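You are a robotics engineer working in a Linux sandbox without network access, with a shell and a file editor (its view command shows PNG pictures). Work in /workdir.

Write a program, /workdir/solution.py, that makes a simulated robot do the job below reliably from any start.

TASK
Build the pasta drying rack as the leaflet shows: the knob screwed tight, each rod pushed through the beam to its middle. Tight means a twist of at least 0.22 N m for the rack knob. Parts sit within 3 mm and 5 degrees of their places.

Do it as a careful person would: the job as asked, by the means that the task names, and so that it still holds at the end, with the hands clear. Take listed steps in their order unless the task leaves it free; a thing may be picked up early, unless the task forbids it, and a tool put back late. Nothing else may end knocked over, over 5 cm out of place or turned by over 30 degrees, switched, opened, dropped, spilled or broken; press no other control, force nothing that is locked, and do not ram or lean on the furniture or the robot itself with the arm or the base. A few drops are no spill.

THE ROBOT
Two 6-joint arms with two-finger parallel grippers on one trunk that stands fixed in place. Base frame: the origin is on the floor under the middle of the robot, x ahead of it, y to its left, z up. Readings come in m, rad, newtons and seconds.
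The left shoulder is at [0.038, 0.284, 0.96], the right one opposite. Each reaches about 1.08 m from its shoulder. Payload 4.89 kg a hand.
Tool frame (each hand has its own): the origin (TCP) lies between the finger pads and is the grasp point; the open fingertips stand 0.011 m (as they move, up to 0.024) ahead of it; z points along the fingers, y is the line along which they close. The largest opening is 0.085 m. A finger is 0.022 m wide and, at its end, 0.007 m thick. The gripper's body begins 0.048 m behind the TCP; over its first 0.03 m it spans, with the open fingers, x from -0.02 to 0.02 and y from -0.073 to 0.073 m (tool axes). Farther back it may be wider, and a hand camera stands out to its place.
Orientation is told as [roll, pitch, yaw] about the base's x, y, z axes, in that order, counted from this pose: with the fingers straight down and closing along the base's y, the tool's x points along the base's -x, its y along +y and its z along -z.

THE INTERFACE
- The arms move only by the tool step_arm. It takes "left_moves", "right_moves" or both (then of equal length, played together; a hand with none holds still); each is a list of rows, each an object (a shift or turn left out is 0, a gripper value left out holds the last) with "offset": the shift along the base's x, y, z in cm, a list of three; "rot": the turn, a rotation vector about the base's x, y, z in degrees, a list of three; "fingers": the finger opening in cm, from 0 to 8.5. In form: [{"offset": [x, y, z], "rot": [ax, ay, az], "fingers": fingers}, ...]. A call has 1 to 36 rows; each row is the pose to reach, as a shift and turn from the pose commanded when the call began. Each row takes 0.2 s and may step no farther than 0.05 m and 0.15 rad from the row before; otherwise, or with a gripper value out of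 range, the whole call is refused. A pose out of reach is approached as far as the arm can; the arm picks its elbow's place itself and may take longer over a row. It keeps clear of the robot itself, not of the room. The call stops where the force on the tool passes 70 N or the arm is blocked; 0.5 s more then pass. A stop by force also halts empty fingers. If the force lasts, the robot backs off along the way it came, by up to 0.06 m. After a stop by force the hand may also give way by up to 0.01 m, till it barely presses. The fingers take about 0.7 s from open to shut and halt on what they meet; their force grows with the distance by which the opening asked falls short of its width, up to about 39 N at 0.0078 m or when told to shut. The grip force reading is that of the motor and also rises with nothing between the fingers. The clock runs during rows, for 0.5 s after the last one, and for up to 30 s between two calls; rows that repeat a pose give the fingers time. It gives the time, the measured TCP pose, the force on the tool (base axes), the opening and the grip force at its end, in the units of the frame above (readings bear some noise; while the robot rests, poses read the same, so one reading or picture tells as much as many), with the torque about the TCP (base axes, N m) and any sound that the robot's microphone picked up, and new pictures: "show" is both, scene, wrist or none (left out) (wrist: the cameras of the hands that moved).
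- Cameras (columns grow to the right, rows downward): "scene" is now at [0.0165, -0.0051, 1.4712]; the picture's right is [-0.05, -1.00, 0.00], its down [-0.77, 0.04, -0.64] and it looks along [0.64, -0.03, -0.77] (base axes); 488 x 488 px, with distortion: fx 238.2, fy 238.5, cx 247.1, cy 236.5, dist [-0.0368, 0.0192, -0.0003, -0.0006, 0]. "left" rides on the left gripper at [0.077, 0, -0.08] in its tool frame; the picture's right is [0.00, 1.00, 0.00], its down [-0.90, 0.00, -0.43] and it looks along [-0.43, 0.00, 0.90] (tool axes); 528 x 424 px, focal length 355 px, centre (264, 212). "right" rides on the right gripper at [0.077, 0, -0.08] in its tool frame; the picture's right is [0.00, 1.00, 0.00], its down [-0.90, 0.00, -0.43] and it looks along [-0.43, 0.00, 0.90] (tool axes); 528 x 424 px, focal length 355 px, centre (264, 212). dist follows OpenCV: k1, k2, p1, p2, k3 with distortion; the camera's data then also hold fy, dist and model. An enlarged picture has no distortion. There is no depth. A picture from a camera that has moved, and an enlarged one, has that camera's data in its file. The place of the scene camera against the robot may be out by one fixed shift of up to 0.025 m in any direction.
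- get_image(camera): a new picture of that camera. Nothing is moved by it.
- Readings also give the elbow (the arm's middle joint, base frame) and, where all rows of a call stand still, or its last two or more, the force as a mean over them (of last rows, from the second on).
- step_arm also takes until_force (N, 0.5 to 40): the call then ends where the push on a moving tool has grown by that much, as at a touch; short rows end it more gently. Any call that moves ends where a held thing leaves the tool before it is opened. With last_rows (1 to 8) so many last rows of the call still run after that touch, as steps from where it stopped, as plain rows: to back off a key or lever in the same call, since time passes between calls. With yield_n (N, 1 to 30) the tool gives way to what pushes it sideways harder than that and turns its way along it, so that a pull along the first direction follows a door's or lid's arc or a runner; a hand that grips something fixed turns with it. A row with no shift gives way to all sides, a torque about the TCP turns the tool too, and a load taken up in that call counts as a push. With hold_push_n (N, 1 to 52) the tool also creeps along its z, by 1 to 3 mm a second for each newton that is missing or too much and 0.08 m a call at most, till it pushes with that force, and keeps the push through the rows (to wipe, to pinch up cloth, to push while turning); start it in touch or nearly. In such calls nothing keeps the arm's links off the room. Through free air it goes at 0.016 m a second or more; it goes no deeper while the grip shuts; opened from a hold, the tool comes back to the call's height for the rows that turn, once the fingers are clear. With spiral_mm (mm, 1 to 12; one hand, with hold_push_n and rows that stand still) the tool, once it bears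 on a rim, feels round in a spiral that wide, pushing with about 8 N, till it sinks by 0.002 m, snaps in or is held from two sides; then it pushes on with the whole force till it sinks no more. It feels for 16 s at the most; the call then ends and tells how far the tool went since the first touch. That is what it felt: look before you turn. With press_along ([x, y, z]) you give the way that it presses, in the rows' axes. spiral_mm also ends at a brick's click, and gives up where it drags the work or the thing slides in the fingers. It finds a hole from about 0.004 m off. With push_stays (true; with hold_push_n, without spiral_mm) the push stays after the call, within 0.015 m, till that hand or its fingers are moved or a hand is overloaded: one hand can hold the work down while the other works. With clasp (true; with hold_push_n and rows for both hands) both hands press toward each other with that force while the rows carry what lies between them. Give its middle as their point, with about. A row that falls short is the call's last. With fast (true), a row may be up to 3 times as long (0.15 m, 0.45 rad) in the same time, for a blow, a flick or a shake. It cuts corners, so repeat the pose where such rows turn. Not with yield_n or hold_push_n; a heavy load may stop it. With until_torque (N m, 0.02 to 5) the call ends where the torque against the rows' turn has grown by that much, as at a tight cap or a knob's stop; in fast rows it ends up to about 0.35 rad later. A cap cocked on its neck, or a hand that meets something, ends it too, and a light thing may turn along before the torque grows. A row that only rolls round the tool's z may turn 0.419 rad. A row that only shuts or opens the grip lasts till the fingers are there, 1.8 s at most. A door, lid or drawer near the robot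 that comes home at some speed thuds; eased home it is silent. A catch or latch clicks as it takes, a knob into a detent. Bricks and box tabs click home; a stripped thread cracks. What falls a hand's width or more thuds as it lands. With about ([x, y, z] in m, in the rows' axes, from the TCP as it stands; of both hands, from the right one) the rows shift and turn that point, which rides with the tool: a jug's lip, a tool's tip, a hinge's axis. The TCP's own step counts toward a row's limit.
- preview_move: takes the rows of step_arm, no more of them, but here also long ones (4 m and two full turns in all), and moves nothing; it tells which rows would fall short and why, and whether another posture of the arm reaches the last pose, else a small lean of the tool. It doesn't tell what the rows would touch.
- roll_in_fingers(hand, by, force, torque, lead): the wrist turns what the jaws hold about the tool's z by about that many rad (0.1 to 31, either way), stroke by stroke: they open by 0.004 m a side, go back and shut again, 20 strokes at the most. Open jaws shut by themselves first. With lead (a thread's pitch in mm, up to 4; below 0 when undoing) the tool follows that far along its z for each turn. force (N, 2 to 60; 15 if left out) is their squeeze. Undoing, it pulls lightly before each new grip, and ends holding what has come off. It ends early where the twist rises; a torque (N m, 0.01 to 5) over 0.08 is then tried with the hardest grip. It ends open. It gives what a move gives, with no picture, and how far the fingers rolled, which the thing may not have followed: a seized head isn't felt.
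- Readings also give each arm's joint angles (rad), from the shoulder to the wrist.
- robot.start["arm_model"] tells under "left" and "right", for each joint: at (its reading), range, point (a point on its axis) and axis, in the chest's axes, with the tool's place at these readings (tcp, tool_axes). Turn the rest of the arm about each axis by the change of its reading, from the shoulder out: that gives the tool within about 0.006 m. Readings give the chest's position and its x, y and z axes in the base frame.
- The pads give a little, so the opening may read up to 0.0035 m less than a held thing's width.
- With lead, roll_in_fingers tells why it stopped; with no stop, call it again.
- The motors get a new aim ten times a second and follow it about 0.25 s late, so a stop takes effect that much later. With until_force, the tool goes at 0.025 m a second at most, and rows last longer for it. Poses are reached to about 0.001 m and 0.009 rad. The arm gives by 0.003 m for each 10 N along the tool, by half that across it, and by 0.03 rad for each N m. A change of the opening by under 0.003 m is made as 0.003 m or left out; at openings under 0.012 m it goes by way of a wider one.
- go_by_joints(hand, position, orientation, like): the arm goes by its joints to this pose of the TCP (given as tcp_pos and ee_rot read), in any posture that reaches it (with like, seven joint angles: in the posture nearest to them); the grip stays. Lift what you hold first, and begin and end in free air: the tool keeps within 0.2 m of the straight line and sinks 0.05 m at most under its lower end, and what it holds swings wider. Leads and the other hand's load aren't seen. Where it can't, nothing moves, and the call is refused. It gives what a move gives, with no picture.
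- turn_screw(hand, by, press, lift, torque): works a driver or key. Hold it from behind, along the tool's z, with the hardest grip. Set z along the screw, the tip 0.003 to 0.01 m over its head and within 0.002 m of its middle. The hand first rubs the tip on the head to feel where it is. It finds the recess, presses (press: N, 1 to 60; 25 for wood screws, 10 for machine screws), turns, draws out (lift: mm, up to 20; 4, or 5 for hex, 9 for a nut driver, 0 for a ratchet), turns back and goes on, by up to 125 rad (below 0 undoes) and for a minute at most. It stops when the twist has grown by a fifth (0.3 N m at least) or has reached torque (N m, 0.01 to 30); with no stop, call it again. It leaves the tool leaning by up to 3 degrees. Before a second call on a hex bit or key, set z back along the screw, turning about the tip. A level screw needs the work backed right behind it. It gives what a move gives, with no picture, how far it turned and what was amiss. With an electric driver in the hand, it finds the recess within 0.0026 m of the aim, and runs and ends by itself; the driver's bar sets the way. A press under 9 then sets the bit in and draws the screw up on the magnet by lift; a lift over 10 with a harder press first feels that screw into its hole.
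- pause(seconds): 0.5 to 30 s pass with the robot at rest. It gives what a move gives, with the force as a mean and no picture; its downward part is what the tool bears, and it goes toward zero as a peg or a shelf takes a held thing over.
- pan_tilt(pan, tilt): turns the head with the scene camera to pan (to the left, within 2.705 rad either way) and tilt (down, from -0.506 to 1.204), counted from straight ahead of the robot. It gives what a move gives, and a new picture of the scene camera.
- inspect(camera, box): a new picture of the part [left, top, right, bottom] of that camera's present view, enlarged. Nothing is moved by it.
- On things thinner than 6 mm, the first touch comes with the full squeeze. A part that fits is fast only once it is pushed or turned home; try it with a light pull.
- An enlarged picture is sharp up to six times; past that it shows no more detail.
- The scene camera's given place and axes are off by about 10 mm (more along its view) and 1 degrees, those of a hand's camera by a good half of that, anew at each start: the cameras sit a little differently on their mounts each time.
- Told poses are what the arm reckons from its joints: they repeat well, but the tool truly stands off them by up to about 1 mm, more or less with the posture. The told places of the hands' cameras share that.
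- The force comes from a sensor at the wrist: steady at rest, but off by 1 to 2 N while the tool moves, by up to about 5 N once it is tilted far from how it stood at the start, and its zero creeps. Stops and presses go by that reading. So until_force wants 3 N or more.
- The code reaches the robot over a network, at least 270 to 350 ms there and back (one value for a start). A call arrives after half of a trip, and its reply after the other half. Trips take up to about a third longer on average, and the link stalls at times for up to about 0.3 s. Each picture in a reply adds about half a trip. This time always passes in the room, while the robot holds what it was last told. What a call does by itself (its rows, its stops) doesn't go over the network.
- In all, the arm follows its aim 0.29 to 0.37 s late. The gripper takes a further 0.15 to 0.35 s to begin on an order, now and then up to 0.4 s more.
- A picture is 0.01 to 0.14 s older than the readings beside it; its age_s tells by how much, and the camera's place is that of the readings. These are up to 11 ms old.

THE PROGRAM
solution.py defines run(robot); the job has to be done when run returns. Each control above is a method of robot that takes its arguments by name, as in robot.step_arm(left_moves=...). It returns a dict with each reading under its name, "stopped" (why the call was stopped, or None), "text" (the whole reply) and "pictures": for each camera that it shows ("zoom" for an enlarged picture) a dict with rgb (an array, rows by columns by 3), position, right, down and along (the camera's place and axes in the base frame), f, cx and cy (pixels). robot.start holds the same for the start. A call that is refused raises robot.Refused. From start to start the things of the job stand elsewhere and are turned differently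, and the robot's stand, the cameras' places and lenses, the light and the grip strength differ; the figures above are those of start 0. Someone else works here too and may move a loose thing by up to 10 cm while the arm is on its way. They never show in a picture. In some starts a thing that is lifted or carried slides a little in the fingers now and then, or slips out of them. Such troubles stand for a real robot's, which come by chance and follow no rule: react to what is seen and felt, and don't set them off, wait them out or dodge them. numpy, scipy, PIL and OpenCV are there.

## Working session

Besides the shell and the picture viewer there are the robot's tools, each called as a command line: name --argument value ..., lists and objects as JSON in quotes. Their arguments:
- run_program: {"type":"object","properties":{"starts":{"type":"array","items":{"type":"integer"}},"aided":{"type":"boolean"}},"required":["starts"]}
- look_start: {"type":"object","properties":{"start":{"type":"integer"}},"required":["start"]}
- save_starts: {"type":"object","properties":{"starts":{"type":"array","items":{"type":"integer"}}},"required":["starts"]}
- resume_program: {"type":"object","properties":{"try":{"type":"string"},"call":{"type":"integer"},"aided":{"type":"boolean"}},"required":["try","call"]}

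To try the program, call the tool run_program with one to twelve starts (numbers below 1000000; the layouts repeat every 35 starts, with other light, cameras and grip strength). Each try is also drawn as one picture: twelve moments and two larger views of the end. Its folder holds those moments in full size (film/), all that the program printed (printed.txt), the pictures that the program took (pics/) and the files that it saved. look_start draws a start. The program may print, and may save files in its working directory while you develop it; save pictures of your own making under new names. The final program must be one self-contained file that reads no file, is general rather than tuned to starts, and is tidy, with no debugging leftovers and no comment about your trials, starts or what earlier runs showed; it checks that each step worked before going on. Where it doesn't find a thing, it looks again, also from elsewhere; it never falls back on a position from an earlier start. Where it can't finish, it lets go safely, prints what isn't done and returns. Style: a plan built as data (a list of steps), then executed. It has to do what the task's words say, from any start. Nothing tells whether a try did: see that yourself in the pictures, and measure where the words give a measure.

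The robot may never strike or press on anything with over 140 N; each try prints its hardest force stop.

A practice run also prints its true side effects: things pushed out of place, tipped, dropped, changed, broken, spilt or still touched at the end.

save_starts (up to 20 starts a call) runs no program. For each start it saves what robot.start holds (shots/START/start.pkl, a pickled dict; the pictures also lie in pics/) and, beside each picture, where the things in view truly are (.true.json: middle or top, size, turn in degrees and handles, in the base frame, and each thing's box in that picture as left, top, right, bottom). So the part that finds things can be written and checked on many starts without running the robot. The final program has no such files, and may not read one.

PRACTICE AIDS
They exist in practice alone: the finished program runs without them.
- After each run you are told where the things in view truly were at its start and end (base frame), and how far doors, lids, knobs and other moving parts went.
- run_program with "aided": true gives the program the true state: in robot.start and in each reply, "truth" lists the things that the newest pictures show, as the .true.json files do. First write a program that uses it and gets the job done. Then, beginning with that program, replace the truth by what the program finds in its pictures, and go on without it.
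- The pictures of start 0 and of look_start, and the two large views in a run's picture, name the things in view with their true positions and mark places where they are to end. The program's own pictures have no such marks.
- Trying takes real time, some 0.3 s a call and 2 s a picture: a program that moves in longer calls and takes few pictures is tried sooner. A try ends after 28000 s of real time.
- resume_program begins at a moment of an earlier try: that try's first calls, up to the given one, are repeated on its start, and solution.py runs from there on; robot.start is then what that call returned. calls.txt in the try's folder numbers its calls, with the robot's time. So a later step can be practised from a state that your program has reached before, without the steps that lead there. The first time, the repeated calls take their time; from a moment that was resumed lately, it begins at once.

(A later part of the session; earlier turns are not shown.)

run_program --starts '[1,2,3,4,5,6,7,8,10,11,13,15]' --aided true

```text
start 1: the program ran to its end; ended at 635 s after 204 calls; force stops 0; side effects: none; picture: runs/030_start1/film.png
truly, at the start (base frame, m): pasta rack base middle [0.904, -0.128, 0.758], turned 7.0 degrees; rack post middle [0.878, 0.055, 0.752], turned -88.0 degrees; rack beam middle [0.844, 0.122, 0.755], turned -5.0 degrees; spacer ring middle [0.763, 0.228, 0.744], turned -43.0 degrees; drying rod middle [0.808, -0.446, 0.757], turned 23.0 degrees; drying rod middle [0.845, -0.431, 0.757], turned 23.0 degrees; drying rod middle [0.882, -0.415, 0.757], turned 23.0 degrees; drying rod middle [0.919, -0.4, 0.757], turned 23.0 degrees; drying rod middle [0.956, -0.384, 0.757], turned 23.0 degrees; drying rod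 middle [0.993, -0.368, 0.757], turned 23.0 degrees; rack knob middle [0.862, 0.244, 0.753], turned -83.0 degrees; rod rest middle [0.901, -0.407, 0.748], turned -67.0 degrees
truly, at the end (base frame, m): pasta rack base middle [0.904, -0.128, 0.758], turned 7.0 degrees; rack post middle [0.878, 0.055, 0.752], turned -88.0 degrees; rack beam middle [0.844, 0.122, 0.755], turned -5.0 degrees; spacer ring middle [0.745, 0.211, 0.753], turned 0.0 degrees; drying rod middle [0.808, -0.446, 0.757], turned 23.0 degrees; drying rod middle [0.845, -0.431, 0.757], turned 23.0 degrees; drying rod middle [0.882, -0.415, 0.757], turned 23.0 degrees; drying rod middle [0.919, -0.4, 0.757], turned 23.0 degrees; drying rod middle [0.956, -0.384, 0.757], turned 23.0 degrees; drying rod middle [0.993, -0.368, 0.757], turned 23.0 degrees; rack knob middle [0.862, 0.244, 0.753], turned -83.0 degrees
[31] mode 2
[103] edge TROUBLE not to be found: spacer ring
[151] find the parts: not to be found: spacer ring
[151] edge Traceback (most recent call last):
  File "solution.py", line 2302, in guarded
    f(*a); return True
    ~^^^^
  File "solution.py", line 2354, in edge
    (t,) = bench.lying(SPACER); spots, costs = free_spots(bench, SPACER, t, t.pose[:3, 3] + np.r_[rng.uniform(-0.1, 0.1, 2), 0])
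    ^^^^
ValueError: not enough values to unpack (expected 1, got 0)

[202] find the parts: not to be found: spacer ring

start 2: the program ran to its end; ended at 278 s after 101 calls; force stops 0; side effects: none; picture: runs/030_start2/film.png
truly, at the start (base frame, m): pasta rack base middle [0.983, -0.13, 0.758], turned -90.0 degrees; rack post middle [0.894, 0.067, 0.752], turned -92.0 degrees; rack beam middle [0.858, 0.117, 0.755], turned -2.0 degrees; spacer ring middle [0.8, -0.125, 0.744], turned 141.0 degrees; drying rod middle [0.741, -0.384, 0.757], turned -6.0 degrees; drying rod middle [0.781, -0.389, 0.757], turned -6.0 degrees; drying rod middle [0.82, -0.393, 0.757], turned -6.0 degrees; drying rod middle [0.86, -0.397, 0.757], turned -6.0 degrees; drying rod middle [0.9, -0.402, 0.757], turned -6.0 degrees; drying rod middle [0.94, -0.406, 0.757], turned -6.0 degrees; rack knob middle [0.805, 0.179, 0.753], turned -167.0 degrees; rod rest middle [0.841, -0.395, 0.748], turned -96.0 degrees
truly, at the end (base frame, m): pasta rack base middle [0.983, -0.13, 0.758], turned -90.0 degrees; rack post middle [0.894, 0.067, 0.752], turned -92.0 degrees; rack beam middle [0.858, 0.117, 0.755], turned -2.0 degrees; spacer ring middle [0.8, -0.125, 0.744], turned 141.0 degrees; drying rod middle [0.741, -0.384, 0.757], turned -6.0 degrees; drying rod middle [0.781, -0.389, 0.757], turned -6.0 degrees; drying rod middle [0.82, -0.393, 0.757], turned -6.0 degrees; drying rod middle [0.86, -0.397, 0.757], turned -6.0 degrees; drying rod middle [0.9, -0.402, 0.757], turned -6.0 degrees; drying rod middle [1.064, -0.394, 0.745], turned 179.0 degrees; rack knob middle [0.805, 0.179, 0.753], turned -167.0 degrees
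[30] mode 1
[56] far rod at [ 1.047 -0.394  0.745] 89
[56]     right roll 20 tilt 20 at [ 1.039 -0.394] open 16 off 0
[64] far TROUBLE the fingers missed the rod
[85] down TROUBLE the fingers missed the rod
[99] pinch 25 0 0.0 no plan
[99] pinch 35 45 0.1 no plan
[99] pinch 20 15 0.0 no plan
[99] pinch 30 45 0.1 no plan

start 3: the program ran to its end; ended at 268 s after 102 calls; force stops 0; side effects: none; picture: runs/030_start3/film.png
truly, at the start (base frame, m): pasta rack base middle [0.821, -0.024, 0.758], turned 85.0 degrees; rack post middle [0.912, 0.132, 0.752], turned -79.0 degrees; rack beam middle [0.791, 0.391, 0.755], turned -5.0 degrees; spacer ring middle [0.905, 0.303, 0.744], turned -42.0 degrees; drying rod middle [0.751, -0.354, 0.757], turned 0.0 degrees; drying rod middle [0.791, -0.354, 0.757], turned 0.0 degrees; drying rod middle [0.831, -0.355, 0.757], turned 0.0 degrees; drying rod middle [0.871, -0.355, 0.757], turned 0.0 degrees; drying rod middle [0.911, -0.355, 0.757], turned 0.0 degrees; drying rod middle [0.951, -0.355, 0.757], turned 0.0 degrees; rack knob middle [0.794, 0.214, 0.753], turned -133.0 degrees; rod rest middle [0.851, -0.355, 0.748], turned -90.0 degrees
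truly, at the end (base frame, m): pasta rack base middle [0.821, -0.024, 0.758], turned 85.0 degrees; rack post middle [0.912, 0.132, 0.752], turned -79.0 degrees; rack beam middle [0.791, 0.391, 0.755], turned -5.0 degrees; spacer ring middle [0.905, 0.303, 0.744], turned -42.0 degrees; drying rod middle [0.751, -0.354, 0.757], turned 0.0 degrees; drying rod middle [0.791, -0.354, 0.757], turned 0.0 degrees; drying rod middle [0.831, -0.355, 0.757], turned 0.0 degrees; drying rod middle [0.871, -0.355, 0.757], turned 0.0 degrees; drying rod middle [0.911, -0.355, 0.757], turned 0.0 degrees; drying rod middle [1.053, -0.354, 0.745], turned -177.0 degrees; rack knob middle [0.794, 0.214, 0.753], turned -133.0 degrees
[31] mode 1
[57] far rod at [ 1.045 -0.355  0.743] 92
[57]     right roll 20 tilt 20 at [ 1.037 -0.355] open 16 off 0
[65] far TROUBLE the rod slipped out of the fingers
[87] down TROUBLE the rod slipped out of the fingers
[101] pinch 25 0 0.1 no plan
[101] pinch 20 0 0.0 no plan
[101] pinch 35 0 0.1 no plan
[101] pinch 30 30 0.1 no plan

start 4: the program ran to its end; ended at 293 s after 111 calls; force stops 0; side effects: none; picture: runs/030_start4/film.png
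truly, at the start (base frame, m): pasta rack base middle [0.8, -0.142, 0.758], turned -105.0 degrees; rack post middle [0.815, 0.015, 0.752], turned -95.0 degrees; rack beam middle [0.817, 0.106, 0.755], turned -165.0 degrees; spacer ring middle [0.775, 0.209, 0.744], turned 155.0 degrees; drying rod middle [0.698, -0.456, 0.757], turned 16.0 degrees; drying rod middle [0.736, -0.444, 0.757], turned 16.0 degrees; drying rod middle [0.775, -0.433, 0.757], turned 16.0 degrees; drying rod middle [0.813, -0.422, 0.757], turned 16.0 degrees; drying rod middle [0.852, -0.41, 0.757], turned 16.0 degrees; drying rod middle [0.89, -0.399, 0.757], turned 16.0 degrees; rack knob middle [0.911, 0.232, 0.753], turned 29.0 degrees; rod rest middle [0.795, -0.427, 0.748], turned -74.0 degrees
truly, at the end (base frame, m): pasta rack base middle [0.8, -0.142, 0.758], turned -105.0 degrees; rack post middle [0.815, 0.015, 0.752], turned -95.0 degrees; rack beam middle [0.817, 0.106, 0.755], turned -165.0 degrees; spacer ring middle [0.734, 0.177, 0.744], turned -138.0 degrees; drying rod middle [0.698, -0.456, 0.757], turned 16.0 degrees; drying rod middle [0.736, -0.444, 0.757], turned 16.0 degrees; drying rod middle [0.775, -0.433, 0.757], turned 16.0 degrees; drying rod middle [0.813, -0.422, 0.757], turned 16.0 degrees; drying rod middle [0.852, -0.41, 0.757], turned 16.0 degrees; drying rod middle [0.89, -0.399, 0.757], turned 16.0 degrees; rack knob middle [0.911, 0.232, 0.753], turned 29.0 degrees
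[30] mode 2
[41] edge TROUBLE something lies where the spacer ring is to go
[85] ring at [0.737 0.175 0.753] [0.87 0.5  0.  ]
[110]    flat after 1

start 5: the program ran to its end; ended at 278 s after 104 calls; force stops 0; side effects: none; picture: runs/030_start5/film.png
truly, at the start (base frame, m): pasta rack base middle [0.9, -0.06, 0.758], turned -95.0 degrees; rack post middle [0.858, 0.1, 0.752], turned -90.0 degrees; rack beam middle [0.904, 0.292, 0.755], turned -97.0 degrees; spacer ring middle [0.666, 0.243, 0.744], turned 52.0 degrees; drying rod middle [0.73, -0.355, 0.757], turned -7.0 degrees; drying rod middle [0.77, -0.36, 0.757], turned -7.0 degrees; drying rod middle [0.81, -0.364, 0.757], turned -7.0 degrees; drying rod middle [0.849, -0.369, 0.757], turned -7.0 degrees; drying rod middle [0.889, -0.374, 0.757], turned -7.0 degrees; drying rod middle [0.929, -0.378, 0.757], turned -7.0 degrees; rack knob middle [0.723, -0.019, 0.753], turned 35.0 degrees; rod rest middle [0.83, -0.367, 0.748], turned -97.0 degrees
truly, at the end (base frame, m): pasta rack base middle [0.9, -0.06, 0.758], turned -95.0 degrees; rack post middle [0.858, 0.1, 0.752], turned -90.0 degrees; rack beam middle [0.904, 0.292, 0.755], turned -97.0 degrees; spacer ring middle [0.666, 0.243, 0.744], turned 52.0 degrees; drying rod middle [0.73, -0.355, 0.757], turned -7.0 degrees; drying rod middle [0.77, -0.36, 0.757], turned -7.0 degrees; drying rod middle [0.81, -0.364, 0.757], turned -7.0 degrees; drying rod middle [0.849, -0.369, 0.757], turned -7.0 degrees; drying rod middle [0.889, -0.374, 0.757], turned -7.0 degrees; drying rod middle [1.077, -0.362, 0.745], turned -162.0 degrees; rack knob middle [0.723, -0.019, 0.753], turned 35.0 degrees
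[31] mode 1
[58] far rod at [ 1.068 -0.365  0.744] 105
[58]     right roll 25 tilt 25 at [ 1.058 -0.368] open 16 off 0
[67] far TROUBLE the fingers missed the rod
[88] down TROUBLE the rod slipped out of the fingers
[102] pinch 30 45 0.0 no plan
[102] pinch 35 30 0.1 no plan
[102] pinch 25 15 0.1 no plan
[102] pinch 20 30 0.1 no plan

start 6: the program ran to its end; ended at 527 s after 196 calls; force stops 0; side effects: none; picture: runs/030_start6/film.png
truly, at the start (base frame, m): pasta rack base middle [0.85, -0.059, 0.758], turned 139.0 degrees; rack post middle [0.808, 0.145, 0.752], turned -85.0 degrees; rack beam middle [0.776, 0.201, 0.755], turned -2.0 degrees; spacer ring middle [0.955, 0.216, 0.744], turned -16.0 degrees; drying rod middle [0.867, -0.39, 0.757], turned 21.0 degrees; drying rod middle [0.905, -0.376, 0.757], turned 21.0 degrees; drying rod middle [0.942, -0.362, 0.757], turned 21.0 degrees; drying rod middle [0.98, -0.348, 0.757], turned 21.0 degrees; drying rod middle [1.017, -0.334, 0.757], turned 21.0 degrees; drying rod middle [1.055, -0.32, 0.757], turned 21.0 degrees; rack knob middle [0.815, 0.325, 0.753], turned 175.0 degrees
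truly, at the end (base frame, m): pasta rack base middle [0.85, -0.059, 0.758], turned 139.0 degrees; rack post middle [0.808, 0.145, 0.752], turned -85.0 degrees; rack beam middle [0.776, 0.201, 0.755], turned -2.0 degrees; drying rod middle [0.867, -0.39, 0.757], turned 21.0 degrees; drying rod middle [0.905, -0.376, 0.757], turned 21.0 degrees; drying rod middle [0.942, -0.362, 0.757], turned 21.0 degrees; drying rod middle [0.98, -0.348, 0.757], turned 21.0 degrees; drying rod middle [1.017, -0.334, 0.757], turned 21.0 degrees; drying rod middle [1.055, -0.32, 0.757], turned 21.0 degrees; rack knob middle [0.815, 0.325, 0.753], turned 175.0 degrees
[31] mode 2
[58] ring at [0.684 0.357 0.752] [-0.52  0.85  0.03]
[82]    flat after 1
[147] edge TROUBLE not to be found: spacer ring
[195] find the parts: not to be found: spacer ring

start 7: the program ran to its end; ended at 338 s after 130 calls; force stops 0; side effects: none; picture: runs/030_start7/film.png
truly, at the start (base frame, m): pasta rack base middle [0.857, -0.112, 0.758], turned 65.0 degrees; rack post middle [0.967, 0.046, 0.752], turned -90.0 degrees; rack beam middle [1.027, 0.238, 0.755], turned 80.0 degrees; spacer ring middle [0.842, 0.264, 0.744], turned -118.0 degrees; drying rod middle [0.723, -0.416, 0.757], turned -1.0 degrees; drying rod middle [0.763, -0.416, 0.757], turned -1.0 degrees; drying rod middle [0.803, -0.417, 0.757], turned -1.0 degrees; drying rod middle [0.843, -0.417, 0.757], turned -1.0 degrees; drying rod middle [0.883, -0.418, 0.757], turned -1.0 degrees; drying rod middle [0.923, -0.418, 0.757], turned -1.0 degrees; rack knob middle [0.744, 0.151, 0.753], turned -148.0 degrees; rod rest middle [0.824, -0.417, 0.748], turned -91.0 degrees
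truly, at the end (base frame, m): pasta rack base middle [0.857, -0.112, 0.758], turned 65.0 degrees; rack post middle [0.967, 0.046, 0.752], turned -90.0 degrees; rack beam middle [1.027, 0.238, 0.755], turned 80.0 degrees; spacer ring middle [0.769, 0.299, 0.744], turned -153.0 degrees; drying rod middle [0.723, -0.416, 0.757], turned -1.0 degrees; drying rod middle [0.763, -0.416, 0.757], turned -1.0 degrees; drying rod middle [0.803, -0.417, 0.757], turned -1.0 degrees; drying rod middle [0.843, -0.417, 0.757], turned -1.0 degrees; drying rod middle [0.883, -0.418, 0.757], turned -1.0 degrees; drying rod middle [0.923, -0.418, 0.757], turned -1.0 degrees; rack knob middle [0.744, 0.151, 0.753], turned -148.0 degrees
[30] mode 2
[56] ring at [0.792 0.248 0.752] [ 0.86  0.52 -0.  ]
[79]    flat after 1
[104] ring at [0.765 0.267 0.752] [ 0.5   0.86 -0.02]
[129]    flat after 1

start 8: the program ran to its end; ended at 267 s after 101 calls; force stops 0; side effects: none; picture: runs/030_start8/film.png
truly, at the start (base frame, m): pasta rack base middle [0.822, -0.031, 0.758], turned -83.0 degrees; rack post middle [0.885, 0.121, 0.752], turned -91.0 degrees; rack beam middle [0.795, 0.297, 0.755], turned 98.0 degrees; drying rod middle [0.71, -0.377, 0.757], turned 7.0 degrees; drying rod middle [0.749, -0.372, 0.757], turned 7.0 degrees; drying rod middle [0.789, -0.367, 0.757], turned 7.0 degrees; drying rod middle [0.829, -0.362, 0.757], turned 7.0 degrees; drying rod middle [0.868, -0.357, 0.757], turned 7.0 degrees; drying rod middle [0.908, -0.352, 0.757], turned 7.0 degrees; rack knob middle [0.715, 0.343, 0.753], turned 103.0 degrees
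truly, at the end (base frame, m): pasta rack base middle [0.822, -0.031, 0.758], turned -83.0 degrees; rack post middle [0.885, 0.121, 0.752], turned -91.0 degrees; rack beam middle [0.795, 0.297, 0.755], turned 98.0 degrees; spacer ring middle [1.048, 0.204, 0.744], turned -45.0 degrees; drying rod middle [0.71, -0.377, 0.757], turned 7.0 degrees; drying rod middle [0.749, -0.372, 0.757], turned 7.0 degrees; drying rod middle [0.789, -0.367, 0.757], turned 7.0 degrees; drying rod middle [0.829, -0.362, 0.757], turned 7.0 degrees; drying rod middle [0.868, -0.357, 0.757], turned 7.0 degrees; drying rod middle [1.08, -0.364, 0.745], turned -179.0 degrees; rack knob middle [0.715, 0.343, 0.753], turned 103.0 degrees
[31] mode 1
[57] far rod at [ 1.06  -0.365  0.745] 90
[57]     right roll 25 tilt 25 at [ 1.05  -0.365] open 16 off 0
[64] far TROUBLE the fingers missed the rod
[85] down TROUBLE the fingers missed the rod
[99] pinch 30 30 0.1 no plan
[99] pinch 20 30 0.1 no plan
[99] pinch 35 0 0.1 no plan
[99] pinch 25 0 0.1 no plan

start 10: the program ran to its end; ended at 258 s after 95 calls; force stops 0; side effects: none; picture: runs/030_start10/film.png
truly, at the start (base frame, m): pasta rack base middle [0.886, -0.005, 0.758], turned 52.0 degrees; rack post middle [0.896, 0.16, 0.752], turned -89.0 degrees; rack beam middle [0.827, 0.272, 0.755], turned -24.0 degrees; drying rod middle [0.746, -0.291, 0.757], turned -1.0 degrees; drying rod middle [0.786, -0.292, 0.757], turned -1.0 degrees; drying rod middle [0.826, -0.293, 0.757], turned -1.0 degrees; drying rod middle [0.866, -0.294, 0.757], turned -1.0 degrees; drying rod middle [0.906, -0.295, 0.757], turned -1.0 degrees; drying rod middle [0.946, -0.296, 0.757], turned -1.0 degrees; rack knob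 middle [0.807, 0.423, 0.753], turned 122.0 degrees; rod rest middle [0.847, -0.293, 0.748], turned -91.0 degrees
truly, at the end (base frame, m): pasta rack base middle [0.886, -0.005, 0.758], turned 52.0 degrees; rack post middle [0.896, 0.16, 0.752], turned -89.0 degrees; rack beam middle [0.827, 0.272, 0.755], turned -24.0 degrees; spacer ring middle [1.067, 0.251, 0.744], turned 64.0 degrees; drying rod middle [0.746, -0.291, 0.757], turned -1.0 degrees; drying rod middle [0.786, -0.292, 0.757], turned -1.0 degrees; drying rod middle [0.826, -0.293, 0.757], turned -1.0 degrees; drying rod middle [0.866, -0.294, 0.757], turned -1.0 degrees; drying rod middle [0.906, -0.295, 0.757], turned -1.0 degrees; drying rod middle [1.063, -0.294, 0.745], turned 4.0 degrees; rack knob middle [0.807, 0.423, 0.753], turned 122.0 degrees
[29] mode 0
[57] far rod at [ 1.063 -0.295  0.745] 94
[57]     right roll 25 tilt 25 at [ 1.053 -0.295] open 16 off 0
[61] far TROUBLE the fingers met something on their way to the rod
[80] down TROUBLE the fingers met something on their way to the rod
[94] pinch 20 0 0.0 no plan
[94] pinch 35 0 0.1 no plan
[94] pinch 30 0 0.0 no plan
[94] pinch 25 45 0.0 no plan

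start 11: the program ran to its end; ended at 276 s after 96 calls; force stops 0; side effects: none; picture: runs/030_start11/film.png
truly, at the start (base frame, m): pasta rack base middle [0.789, -0.003, 0.758], turned 63.0 degrees; rack post middle [0.841, 0.158, 0.752], turned -90.0 degrees; rack beam middle [0.844, 0.229, 0.755], turned 172.0 degrees; spacer ring middle [1.005, 0.045, 0.744], turned -158.0 degrees; drying rod middle [0.792, -0.296, 0.757], turned -6.0 degrees; drying rod middle [0.832, -0.3, 0.757], turned -6.0 degrees; drying rod middle [0.872, -0.304, 0.757], turned -6.0 degrees; drying rod middle [0.911, -0.308, 0.757], turned -6.0 degrees; drying rod middle [0.951, -0.312, 0.757], turned -6.0 degrees; drying rod middle [0.991, -0.316, 0.757], turned -6.0 degrees; rack knob middle [0.775, 0.348, 0.753], turned -53.0 degrees
truly, at the end (base frame, m): pasta rack base middle [0.789, -0.003, 0.758], turned 63.0 degrees; rack post middle [0.841, 0.158, 0.752], turned -90.0 degrees; rack beam middle [0.844, 0.229, 0.755], turned 172.0 degrees; spacer ring middle [1.005, 0.045, 0.744], turned -158.0 degrees; drying rod middle [0.791, -0.296, 0.757], turned -6.0 degrees; drying rod middle [0.831, -0.3, 0.757], turned -6.0 degrees; drying rod middle [0.871, -0.304, 0.757], turned -6.0 degrees; drying rod middle [0.911, -0.308, 0.757], turned -6.0 degrees; drying rod middle [0.95, -0.312, 0.757], turned -6.0 degrees; drying rod middle [1.053, -0.306, 0.745], turned 0.0 degrees; rack knob middle [0.775, 0.348, 0.753], turned -53.0 degrees
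[29] mode 1
[58] far rod at [ 1.053 -0.306  0.745] 90
[58]     right roll -20 tilt 24 at [ 1.045 -0.313] open 16 off -6
[63] far TROUBLE the fingers met something on their way to the rod
[81] down TROUBLE the fingers met something on their way to the rod
[95] pinch 35 0 0.1 no plan
[95] pinch 30 0 0.1 no plan
[95] pinch 25 0 0.1 no plan
[95] pinch 20 15 0.1 no plan

start 13: the program ran to its end; ended at 241 s after 88 calls; force stops 0; side effects: none; picture: runs/030_start13/film.png
truly, at the start (base frame, m): pasta rack base middle [0.893, -0.08, 0.758], turned -99.0 degrees; rack post middle [0.84, 0.09, 0.752], turned -101.0 degrees; rack beam middle [0.93, 0.377, 0.755], turned 84.0 degrees; spacer ring middle [0.842, 0.223, 0.744], turned -17.0 degrees; drying rod middle [0.702, -0.382, 0.757], turned 11.0 degrees; drying rod middle [0.741, -0.374, 0.757], turned 11.0 degrees; drying rod middle [0.78, -0.367, 0.757], turned 11.0 degrees; drying rod middle [0.819, -0.36, 0.757], turned 11.0 degrees; drying rod middle [0.859, -0.352, 0.757], turned 11.0 degrees; drying rod middle [0.898, -0.345, 0.757], turned 11.0 degrees; rack knob middle [0.688, 0.182, 0.753], turned -97.0 degrees; rod rest middle [0.8, -0.363, 0.748], turned -79.0 degrees
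truly, at the end (base frame, m): pasta rack base middle [0.893, -0.08, 0.758], turned -99.0 degrees; rack post middle [0.84, 0.09, 0.752], turned -101.0 degrees; rack beam middle [0.93, 0.377, 0.755], turned 84.0 degrees; spacer ring middle [0.842, 0.223, 0.744], turned -17.0 degrees; drying rod middle [0.701, -0.382, 0.757], turned 11.0 degrees; drying rod middle [0.74, -0.374, 0.757], turned 11.0 degrees; drying rod middle [0.78, -0.367, 0.757], turned 11.0 degrees; drying rod middle [0.819, -0.36, 0.757], turned 11.0 degrees; drying rod middle [0.858, -0.352, 0.757], turned 11.0 degrees; drying rod middle [1.129, -0.369, 0.745], turned 177.0 degrees; rack knob middle [0.688, 0.182, 0.753], turned -97.0 degrees
[31] mode 1
[57] far rod at [ 1.052 -0.366  0.744] 87
[57]     right roll 20 tilt 19 at [ 1.045 -0.365] open 16 off 0
[65] far TROUBLE the fingers missed the rod
[79] down Traceback (most recent call last):
  File "solution.py", line 2302, in guarded
    f(*a); return True
    ~^^^^
  File "solution.py", line 2317, in down
    carry(bench, plan_carry(bench, t, spots, costs))
    ~~~~~^^^^^^^^^^^^^^^^^^^^^^^^^^^^^^^^^^^^^^^^^^^
  File "solution.py", line 1611, in carry
    for side in PARKS.keys() - {pick.side}:
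                                ^^^^^^^^^
AttributeError: 'NoneType' object has no attribute 'side'

[87] pinch 35 15 0.0 no plan
[87] pinch 30 0 0.1 no plan
[87] pinch 25 45 0.0 no plan
[87] pinch 20 0 0.0 no plan

start 15: the program ran to its end; ended at 269 s after 101 calls; force stops 0; side effects: none; picture: runs/030_start15/film.png
truly, at the start (base frame, m): pasta rack base middle [0.867, -0.024, 0.758], turned 85.0 degrees; rack post middle [0.844, 0.123, 0.752], turned -89.0 degrees; rack beam middle [0.878, 0.22, 0.755], turned -13.0 degrees; spacer ring middle [0.676, 0.212, 0.744], turned 4.0 degrees; drying rod middle [0.724, -0.381, 0.757], turned 15.0 degrees; drying rod middle [0.763, -0.37, 0.757], turned 15.0 degrees; drying rod middle [0.801, -0.36, 0.757], turned 15.0 degrees; drying rod middle [0.84, -0.349, 0.757], turned 15.0 degrees; drying rod middle [0.878, -0.338, 0.757], turned 15.0 degrees; drying rod middle [0.917, -0.328, 0.757], turned 15.0 degrees; rack knob middle [0.823, 0.354, 0.753], turned 49.0 degrees; rod rest middle [0.821, -0.354, 0.748], turned -75.0 degrees
truly, at the end (base frame, m): pasta rack base middle [0.867, -0.024, 0.758], turned 85.0 degrees; rack post middle [0.844, 0.123, 0.752], turned -89.0 degrees; rack beam middle [0.878, 0.22, 0.755], turned -13.0 degrees; spacer ring middle [0.676, 0.212, 0.744], turned 4.0 degrees; drying rod middle [0.724, -0.381, 0.757], turned 15.0 degrees; drying rod middle [0.763, -0.37, 0.757], turned 15.0 degrees; drying rod middle [0.801, -0.36, 0.757], turned 15.0 degrees; drying rod middle [0.84, -0.349, 0.757], turned 15.0 degrees; drying rod middle [0.878, -0.338, 0.757], turned 15.0 degrees; drying rod middle [1.074, -0.353, 0.745], turned -176.0 degrees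; rack knob middle [0.823, 0.354, 0.753], turned 49.0 degrees
[31] mode 1
[57] far rod at [ 1.058 -0.353  0.742] 94
[57]     right roll 25 tilt 25 at [ 1.048 -0.354] open 16 off 0
[65] far TROUBLE the fingers missed the rod
[86] down TROUBLE the fingers missed the rod
[100] pinch 25 15 0.1 no plan
[100] pinch 20 0 0.1 no plan
[100] pinch 35 30 0.1 no plan
[100] pinch 30 0 0.1 no plan
```

```bash
cd /workdir/dev; cat lg.sh; for s in 2 3 5 10 15; do echo == $s; W=230 sh lg.sh 030_start$s 57 67 all | grep -v -E "TRUE (rack|pasta|rod rest|spacer)"; done
```

```text
# lg.sh run_start from to [all]
f=/workdir/runs/$1/log.txt
awk -F'[][]' -v a=$2 -v b=$3 '$2>=a && $2<=b' $f | sed 's/step_arm //; s/right_moves/R/; s/left_moves/L/; s/(\(right\|left\) hand).*//; s/  */ /g' | if [ -z "$4" ]; then grep -v '^\[[0-9]*\] \(L=\|R=\|pause\)' ; else sed 's/ M \[[^]]*\] o/ o/'; fi | cut -c1-${W:-170}
== 2
[57] R=15 t 153.7 at [ 1.0118 -0.3921 0.841 ] F [ 1.3 -0.5 0.3] o 0.0853 0.1 
[58] fit f058_008_locate_moved S 1.00 W 1.00 150 moved mm [-1.1 -1. -2.3] deg [ 0. 0.7 -0.3] at [ 1.0476 -0.3952 0.7426] 88.4
[59] R=3 t 156.6 at [ 1.0283 -0.3933 0.7964] F [ 1.1 -0.8 0.6] o 0.0159 0.1 
[60] R=4 until_force=6 t 159.2 at [ 1.0398 -0.394 0.7674] F [ 1.8 -1.1 1.3] o 0.0159 0.1 stopped in row 4 
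[61] R=1 t 160.4 at [ 1.0396 -0.394 0.7683] F [ 1.7 -0.9 0.5] o 0.0159 0.2 
[62] R=6 until_force=3 t 162.4 at [ 1.0391 -0.3938 0.7674] F [ 1.6 -0.4 1. ] o 0.0159 0.1 stopped in row 6 
[63] R=1 t 164.1 at [ 1.0388 -0.3939 0.769 ] F [ 1.2 -1.2 1.6] o 0.0 23.6 stopped in row 1 
[63] TRUE drying rod [1.055, -0.394, 0.745] 179.0 90
[64] R=1 t 165.7 at [ 1.0385 -0.3936 0.7683] F [ 1.5 -0.8 1.4] o 0.0159 0.4 
[64] TRUE drying rod [1.06, -0.394, 0.745] 179.0 90
[64] PRINT far TROUBLE the fingers missed the rod
[64] STEP free the hands t 165.7
[65] R=8 t 168.3 at [ 1.0201 -0.3925 0.8208] F [ 1.7 -0.9 0.1] o 0.0159 0.0 
[65] STEP find the parts t 168.3
[66] R=18 t 172.9 at [ 0.7595 -0.3293 1.1415] F [ 0. -0.3 0.3] o 0.0853 0.1 
== 3
[57] examine f057_007_examine_rod at [ 1.044 -0.355 0.743] 92 -> ('mid', array([ 1.0451, -0.3546, 0.744 ]), 'x', array([-0.04, 1. , 0. ]), 'z', array([ 0., -0., 1.]), 'flat', np.True_)
[57] PRINT far rod at [ 1.045 -0.355 0.743] 92
[57] PRINT right roll 20 tilt 20 at [ 1.037 -0.355] open 16 off 0
[57] take rod right cost 5.0 opening 0.016 spin mm [0. 0. 0.] deg [ 0. 31.3 177.3] goal mm [ 890. -570. 743.4] deg [ 0. 0. -15.]
[58] R=15 t 149.8 at [ 1.0093 -0.3554 0.8399] F [ 1.1 0.3 -0.1] o 0.0847 0.0 
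[59] fit f059_008_locate_moved S 0.98 W 0.98 150 moved mm [-1.1 -0.4 -0.5] deg [ 0. 0.4 -0.2] at [ 1.0455 -0.3557 0.7429] 92.1
[60] R=3 t 152.5 at [ 1.0259 -0.3549 0.7966] F [1. 0.3 0.3] o 0.016 0.1 
[61] R=4 until_force=6 t 155.0 at [ 1.0365 -0.3546 0.7677] F [1.1 0.5 0.9] o 0.016 0.1 stopped in row 4 
[62] R=1 t 156.2 at [ 1.0371 -0.3547 0.7687] F [1.7 0.8 0.4] o 0.016 0.0 
[63] R=6 until_force=3 t 158.1 at [ 1.0369 -0.3546 0.7677] F [1.8 0.5 1. ] o 0.016 0.0 stopped in row 5 
[64] R=1 t 159.6 at [ 1.0369 -0.3546 0.7679] F [1.3 0.6 0.6] o 0.0091 21.8 
[65] R=7 t 161.0 at [ 1.0365 -0.3546 0.7893] F [ 1.6 0. -0.2] o 0.0 17.5 stopped in row 3 
[65] TRUE drying rod [1.049, -0.354, 0.745] -177.0 90
[65] PRINT far TROUBLE the rod slipped out of the fingers
[65] STEP free the hands t 161.0
[66] R=5 t 163.0 at [ 1.0366 -0.3545 0.8278] F [ 1.7 0.3 -0.3] o 0.0 17.6 
[66] STEP find the parts t 163.0
[67] R=18 t 167.6 at [ 0.7594 -0.3292 1.1404] F [0.2 0.6 0.4] o 0.0851 0.1 
== 5
[57] R=6 t 142.7 at [ 0.9712 -0.2808 0.8711] F [-0.5 1.3 2.2] o 0.0851 0.1 
[58] examine f058_007_examine_rod at [ 1.068 -0.363 0.744] 105 -> ('mid', array([ 1.0684, -0.365 , 0.7441]), 'x', array([-0.26, 0.96, 0. ]), 'z', array([ 0., -0., 1.]), 'flat', np.True_)
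[58] PRINT far rod at [ 1.068 -0.365 0.744] 105
[58] PRINT right roll 25 tilt 25 at [ 1.058 -0.368] open 16 off 0
[58] take rod right cost 7.4 opening 0.016 spin mm [0. 0. 0.] deg [ 0. 39. 175.7] goal mm [ 890. -600. 743.7] deg [ 0. 0. -15.]
[59] R=26 t 154.7 at [ 1.0145 -0.3438 0.8357] F [-0.1 0.5 1.3] o 0.0851 0.0 
[60] R=15 t 158.6 at [ 1.0257 -0.376 0.8387] F [-0.1 0.6 0.6] o 0.0851 0.0 
[61] fit f061_008_locate_moved S 0.94 W 0.93 144 moved mm [-0.1 -0.7 -0.4] deg [ 0. 0.2 -0.1] at [ 1.0691 -0.3649 0.7433] 105.2
[62] R=3 t 161.4 at [ 1.0453 -0.3718 0.7966] F [-0.1 0.3 1.3] o 0.0157 0.1 
[63] R=4 until_force=6 t 163.9 at [ 1.0589 -0.3682 0.7674] F [-0.2 0. 2. ] o 0.0157 0.0 stopped in row 4 
[64] R=1 t 165.0 at [ 1.058 -0.3681 0.7689] F [0.1 0.3 1.1] o 0.0157 0.1 
[65] R=6 until_force=3 t 166.8 at [ 1.0576 -0.3683 0.7673] F [-0.2 0.4 2.2] o 0.0157 0.1 stopped in row 5 
[66] R=1 t 168.5 at [ 1.0583 -0.3682 0.7701] F [-1.3 0.1 5.9] o 0.0 28.0 
[66] TRUE drying rod [1.071, -0.363, 0.745] -165.0 90
[67] R=1 t 171.2 at [ 1.0586 -0.3673 0.7702] F [-0.1 0.2 1.4] o 0.016 0.1 
[67] PRINT far TROUBLE the fingers missed the rod
[67] STEP free the hands t 171.2
== 10
[57] examine f057_007_examine_rod at [ 1.065 -0.295 0.745] 94 -> ('mid', array([ 1.0631, -0.2948, 0.7445]), 'x', array([-0.07, 1. , -0. ]), 'z', array([-0., 0., 1.]), 'flat', np.True_)
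[57] PRINT far rod at [ 1.063 -0.295 0.745] 94
[57] PRINT right roll 25 tilt 25 at [ 1.053 -0.295] open 16 off 0
[57] take rod right cost 7.3 opening 0.016 spin mm [0. 0. 0.] deg [ 0. 39. 175.7] goal mm [ 890. -510. 744.5] deg [ 0. 0. -15.]
[58] R=12 t 145.6 at [ 1.019 -0.2973 0.8392] F [-0.5 -1.7 -0.8] o 0.0848 0.1 
[59] fit f059_008_locate_moved S 0.94 W 0.94 141 moved mm [-1.1 -1.4 -2.3] deg [-0. 0.7 -0.3] at [ 1.0646 -0.2958 0.7422] 93.7
[60] R=3 t 147.6 at [ 1.0392 -0.2968 0.7963] F [-1. -1.2 -1.1] o 0.016 0.0 
[61] R=4 until_force=6 t 150.1 at [ 1.0524 -0.2962 0.7682] F [-0.2 -1.3 0.3] o 0.016 0.1 stopped in row 3 
[61] PRINT far TROUBLE the fingers met something on their way to the rod
[61] STEP free the hands t 150.1
[62] R=7 t 152.4 at [ 1.0287 -0.2972 0.8189] F [-0.6 -1.7 -1.5] o 0.016 0.0 
[62] STEP find the parts t 152.4
[63] R=18 t 157.0 at [ 0.7596 -0.3301 1.14 ] F [-0.2 -0.2 0.1] o 0.0848 0.2 
[65] R=14 t 161.2 at [ 0.4999 -0.5501 1.1008] F [ 0.2 -0.3 0.2] o 0.0848 0.0 
[66] L=14 t 164.9 at [0.7614 0.3293 1.1399] F [-0.5 -0.3 0.1] o 0.0853 0.1 
== 15
[57] examine f057_007_examine_rod at [ 1.057 -0.353 0.742] 93 -> ('mid', array([ 1.058 , -0.3531, 0.7429]), 'x', array([-0.06, 1. , 0.01]), 'z', array([ 0. , -0.01, 1. ]), 'flat', np.True_)
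[57] PRINT far rod at [ 1.058 -0.353 0.742] 94
[57] PRINT right roll 25 tilt 25 at [ 1.048 -0.354] open 16 off 0
[57] take rod right cost 7.3 opening 0.016 spin mm [0. 0. 0.] deg [ 0. 39. 175.7] goal mm [ 890. -600. 742.3] deg [ 0. 0. -15.]
[58] R=13 t 149.6 at [ 1.014 -0.3553 0.8374] F [-0.8 0. 0.2] o 0.0853 0.1 
[59] fit f059_008_locate_moved S 1.00 W 1.00 142 moved mm [-0.3 0.3 0.2] deg [-0. 0.1 -0. ] at [ 1.0576 -0.3534 0.7426] 93.5
[60] R=3 t 152.4 at [ 1.0329 -0.3543 0.7962] F [-1. 0.1 0.6] o 0.0155 0.2 
[61] R=4 until_force=6 t 155.0 at [ 1.0465 -0.3534 0.7663] F [-0.6 0.1 0.8] o 0.0155 0.0 stopped in row 4 
[62] R=1 t 156.2 at [ 1.0464 -0.3534 0.767 ] F [-0.8 0.2 0.3] o 0.0155 0.1 
[63] R=6 until_force=3 t 158.1 at [ 1.0457 -0.3535 0.7662] F [-0.6 0. 0.9] o 0.0155 0.0 stopped in row 5 
[64] R=1 t 159.8 at [ 1.0459 -0.3533 0.7687] F [-1.5 0.2 4.7] o 0.0 17.3 
[64] TRUE drying rod [1.061, -0.354, 0.745] -177.0 90
[65] R=1 t 161.8 at [ 1.0458 -0.3533 0.7687] F [-0.4 -0.2 0.4] o 0.016 0.0 
[65] TRUE drying rod [1.063, -0.354, 0.745] -177.0 90
[65] PRINT far TROUBLE the fingers missed the rod
[65] STEP free the hands t 161.8
[66] R=8 t 164.5 at [ 1.0217 -0.3547 0.819 ] F [-0.7 -0.2 0.3] o 0.016 0.0 
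[66] STEP find the parts t 164.5
[67] R=18 t 169.1 at [ 0.7596 -0.3292 1.1395] F [-0.1 -0.1 0.1] o 0.0853 0.2 
```

```bash
cd /workdir/dev; W=200 sh lg.sh 030_start1 30 103 | grep -v -E "TRUE (rack|pasta|rod rest|drying)|stock"; echo;  W=200 sh lg.sh 030_start6 82 147 | grep -v -E "TRUE (rack|pasta|rod rest|drying)|stock"; echo; W=200 sh lg.sh 030_start4 30 86 | grep -v -E "TRUE (rack|pasta|rod rest|drying)|stock"
```

```text
[31] fit f031_001_locate_moved S 0.99 W 0.99 275 moved mm [-0.2 -0.5 -0. ] deg [0. 0. 0.] at [ 0.9036 -0.1271 0.7387] 7.4
[31] PRINT mode 2
[33] take spacer ring left cost 2.5 opening 0.04 spin mm [0. 0. 0.] deg [0. 0. 0.] goal mm [740. 205.5 750.7] deg [-69.3 69.3 69.3]
[35] fit f035_002_locate_moved S 0.85 W 0.79 112 moved mm [-0.4 -0.9 1.8] deg [0. 0. 0.] at [0.7611 0.227 0.7406] 0.0
[39] TRUE spacer ring [0.763, 0.229, 0.805] -43.0 0
[40] fit f040_004_regard_spacer S 0.91 W 0.88 90 moved mm [-0.2 -0. 0.3] deg [-0.2 -0. 0.1]
[41] TRUE spacer ring [0.739, 0.21, 0.799] 0.0 90
[42] fit f042_006_regard_spacer S 0.88 W 0.85 88 moved mm [ 0.2 -0. -0.3] deg [ 0. 0.2 -0. ]
[43] TRUE spacer ring [0.74, 0.21, 0.762] 0.0 90
[44] TRUE spacer ring [0.74, 0.21, 0.753] 0.0 90
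[45] TRUE spacer ring [0.745, 0.211, 0.753] 0.0 90
[62] examine f062_007_examine_spacer at [ 1.126 -0.138 0.743] 0 -> None
[68] examine f068_008_examine_spacer at [0.74 0.206 0.743] 90 -> None
[73] examine f073_009_examine_spacer at [ 0.888 -0.147 0.743] 0 -> None
[77] examine f077_010_examine_spacer at [ 0.918 -0.147 0.743] 0 -> None
[82] examine f082_011_examine_spacer at [ 0.885 -0.114 0.743] 0 -> None
[88] examine f088_012_examine_spacer at [ 0.828 -0.222 0.743] 0 -> None
[103] examine f103_013_examine_spacer at [0.746 0.21 0.743] 0 -> None
[103] PRINT edge TROUBLE not to be found: spacer ring
[103] STEP free the hands t 304.3
[103] STEP find the parts t 304.3

[82] PRINT flat after 1
[82] take spacer ring left cost 2.2 opening 0.04 spin mm [0. 0. 0.] deg [0. 0. 0.] goal mm [707.8 363.9 750.4] deg [ 46.7 80.9 -46.7]
[84] fit f084_013_locate_moved S 0.90 W 0.85 112 moved mm [-0.3 -0.2 1.7] deg [0. 0. 0.] at [0.7097 0.3598 0.7401] 0.0
[88] TRUE spacer ring [0.71, 0.361, 0.804] 27.0 180
[89] fit f089_015_regard_spacer S 0.94 W 0.93 86 moved mm [0.2 0. 0. ] deg [ 0.3 0.3 -0. ]
[90] TRUE spacer ring [0.712, 0.36, 0.8] 33.0 88
[91] fit f091_017_regard_spacer S 0.86 W 0.82 86 moved mm [-0.7 -0. -1. ] deg [-0.4 1.9 0.1]
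[92] TRUE spacer ring [0.708, 0.362, 0.761] 29.0 90
[93] TRUE spacer ring [0.709, 0.361, 0.752] 29.0 90
[107] examine f107_018_examine_spacer at [0.708 0.364 0.743] -60 -> None
[112] examine f112_019_examine_spacer at [ 0.837 -0.078 0.743] 0 -> None
[116] examine f116_020_examine_spacer at [ 0.825 -0.063 0.743] 0 -> None
[120] examine f120_021_examine_spacer at [ 0.837 -0.042 0.743] 0 -> None
[123] TRUE clay plant pot [1.29, -0.561, 0.81] -78.0 0
[124] examine f124_022_examine_spacer at [ 0.975 -0.249 0.743] 0 -> None
[138] examine f138_023_examine_spacer at [ 0.849 -0.084 0.743] 0 -> None
[142] examine f142_024_examine_spacer at [ 0.87 -0.072 0.743] 0 -> None
[147] examine f147_025_examine_spacer at [0.861 0.18 0.743] 0 -> None
[147] PRINT edge TROUBLE not to be found: spacer ring
[147] STEP free the hands t 379.7
[147] STEP find the parts t 379.7

[30] fit f030_001_locate_moved S 1.00 W 1.00 235 moved mm [-0.1 -0.6 0.9] deg [0. 0. 0.] at [ 0.7994 -0.1424 0.7384] 74.9
[30] PRINT mode 2
[31] take spacer ring left cost 1.5 opening 0.04 spin mm [0. 0. 0.] deg [0. 0. 0.] goal mm [707.8 236.1 750.4] deg [-46.7 80.9 46.7]
[33] fit f033_002_locate_moved S 1.00 W 1.00 92 moved mm [-0.3 -1. 2.1] deg [0. 0. 0.] at [0.7749 0.2073 0.7405] 0.0
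[37] TRUE spacer ring [0.775, 0.209, 0.804] 154.0 0
[38] fit f038_004_regard_spacer S 0.94 W 0.92 102 moved mm [0.2 0. 0.3] deg [-0.1 -0.1 0. ]
[39] TRUE spacer ring [0.708, 0.24, 0.801] 150.0 90
[40] fit f040_006_regard_spacer S 0.92 W 0.90 102 moved mm [ 0.1 0. -0.2] deg [-0. 0.2 -0. ]
[41] TRUE spacer ring [0.709, 0.241, 0.765] 151.0 89
[41] PRINT edge TROUBLE something lies where the spacer ring is to go
[41] STEP free the hands t 107.5
[43] TRUE spacer ring [0.709, 0.241, 0.8] 151.0 89
[44] fit f044_008_regard_spacer S 0.96 W 0.96 102 moved mm [-0.1 -0. 0.1] deg [-0. -0.1 0. ]
[45] TRUE spacer ring [0.775, 0.208, 0.795] 154.0 0
[46] fit f046_010_regard_spacer S 0.94 W 0.94 102 moved mm [-0.1 -0. 0.1] deg [-0. -0.1 0. ]
[47] TRUE spacer ring [0.775, 0.209, 0.756] 154.0 0
[48] TRUE spacer ring [0.775, 0.208, 0.745] 154.0 0
[50] STEP find the parts t 127.6
[58] STEP set right what has fallen t 149.0
[58] take spacer ring left cost 2.5 opening 0.04 spin mm [0. 0. 0.] deg [0. 0. 0.] goal mm [743.9 182.2 750.4] deg [ 110.4 29.6 -110.4]
[60] fit f060_011_locate_moved S 0.83 W 0.74 110 moved mm [-0.2 -0.7 -0. ] deg [0. 0. 0.] at [0.7747 0.2066 0.7404] 0.0
[64] TRUE spacer ring [0.775, 0.208, 0.804] 154.0 0
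[65] fit f065_013_regard_spacer S 0.96 W 0.94 86 moved mm [-0.1 0.1 0.7] deg [ 0.2 -0.1 -0.1]
[66] TRUE spacer ring [0.752, 0.182, 0.798] -36.0 86
[67] TRUE spacer ring [0.741, 0.179, 0.801] -60.0 90
[68] fit f068_015_regard_spacer S 0.89 W 0.86 86 moved mm [ 0.2 0.1 -0.3] deg [-0. 0.2 -0. ]
[69] TRUE spacer ring [0.74, 0.182, 0.762] -60.0 90
[70] TRUE spacer ring [0.74, 0.182, 0.752] -60.0 90
[71] TRUE spacer ring [0.741, 0.179, 0.753] -60.0 90
[85] examine f085_016_examine_spacer at [0.743 0.175 0.743] 0 -> ('mid', array([0.7412, 0.1774, 0.7528]), 'x', array([ 0.01, -0. , -1. ]), 'z', array([0.87, 0.5 , 0. ]), 'flat', np.False_)
[85] PRINT ring at [0.737 0.175 0.753] [0.87 0.5 0. ]
[85] take spacer ring left cost 4.2 opening 0.037000000000000005 spin mm [0. 0. 0.] deg [0. 0. 0.] goal mm [737.1 180. 746.1] deg [ 0. 40. 0.]
```

```bash
cd /workdir/dev; wc -l a_geom.py b_vision.py c_parts.py d_arm.py e_hand.py f_find.py g_bench.py h_steps.py; cat b.sh; grep -n "PINCH" *.py
```

```text
    69 a_geom.py
   227 b_vision.py
   280 c_parts.py
   114 d_arm.py
   235 e_hand.py
   172 f_find.py
   401 g_bench.py
   652 h_steps.py
  2150 total
cd /workdir/dev; python build.py a_geom.py b_vision.py c_parts.py d_arm.py e_hand.py f_find.py g_bench.py h_steps.py "$@"; wc -l ../solution.py; date
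d_arm.py:3:PINCH = shift(z=0.015)   # where the pads bear on a thing, in the tool's frame
d_arm.py:9:        return track(moved(kind.outline, grip), views, PINCH @ turn(Y, swing) @ inv(PINCH),
g_bench.py:99:PINCHING = 0.016   # the opening of a hand that leans sideways at a rod: its lower fingertip then rests on the table
g_bench.py:105:            ROD: grasps(ROD, 0 * X, FINGERS[ROD][-1:] + [(floor, PINCHING) for floor in (-0.002, 0, 0.002)], LEANS,
h_steps.py:42:    if grasp.opening == PINCHING:
t_swing.py:7:        print(p,'S%.2f W%.2f'%(f.support,f.weakest),f.count,P6(inv(PINCH)@f.pose@PINCH),'%.1fs'%(time.time()-t0))
t_swing.py:24:        e=PINCH@twist([rng.uniform(-.004,.004),0,rng.uniform(-.006,.006),0,np.radians(a),0])@inv(PINCH)
x_far.py:33:        TO_CARRY[ROD] = grasps(ROD, 0 * X, [(f, PINCHING) for f in (-0.002, 0, 0.002)], [lean, -lean] if lean < 29 else [lean], offsets=(off, -off))
x_log.py:58:    log('  fit', name, 'S %.2f W %.2f' % (f.support, f.weakest), f.count, 'moved', P6(inv(PINCH) @ f.pose @ PINCH))
```

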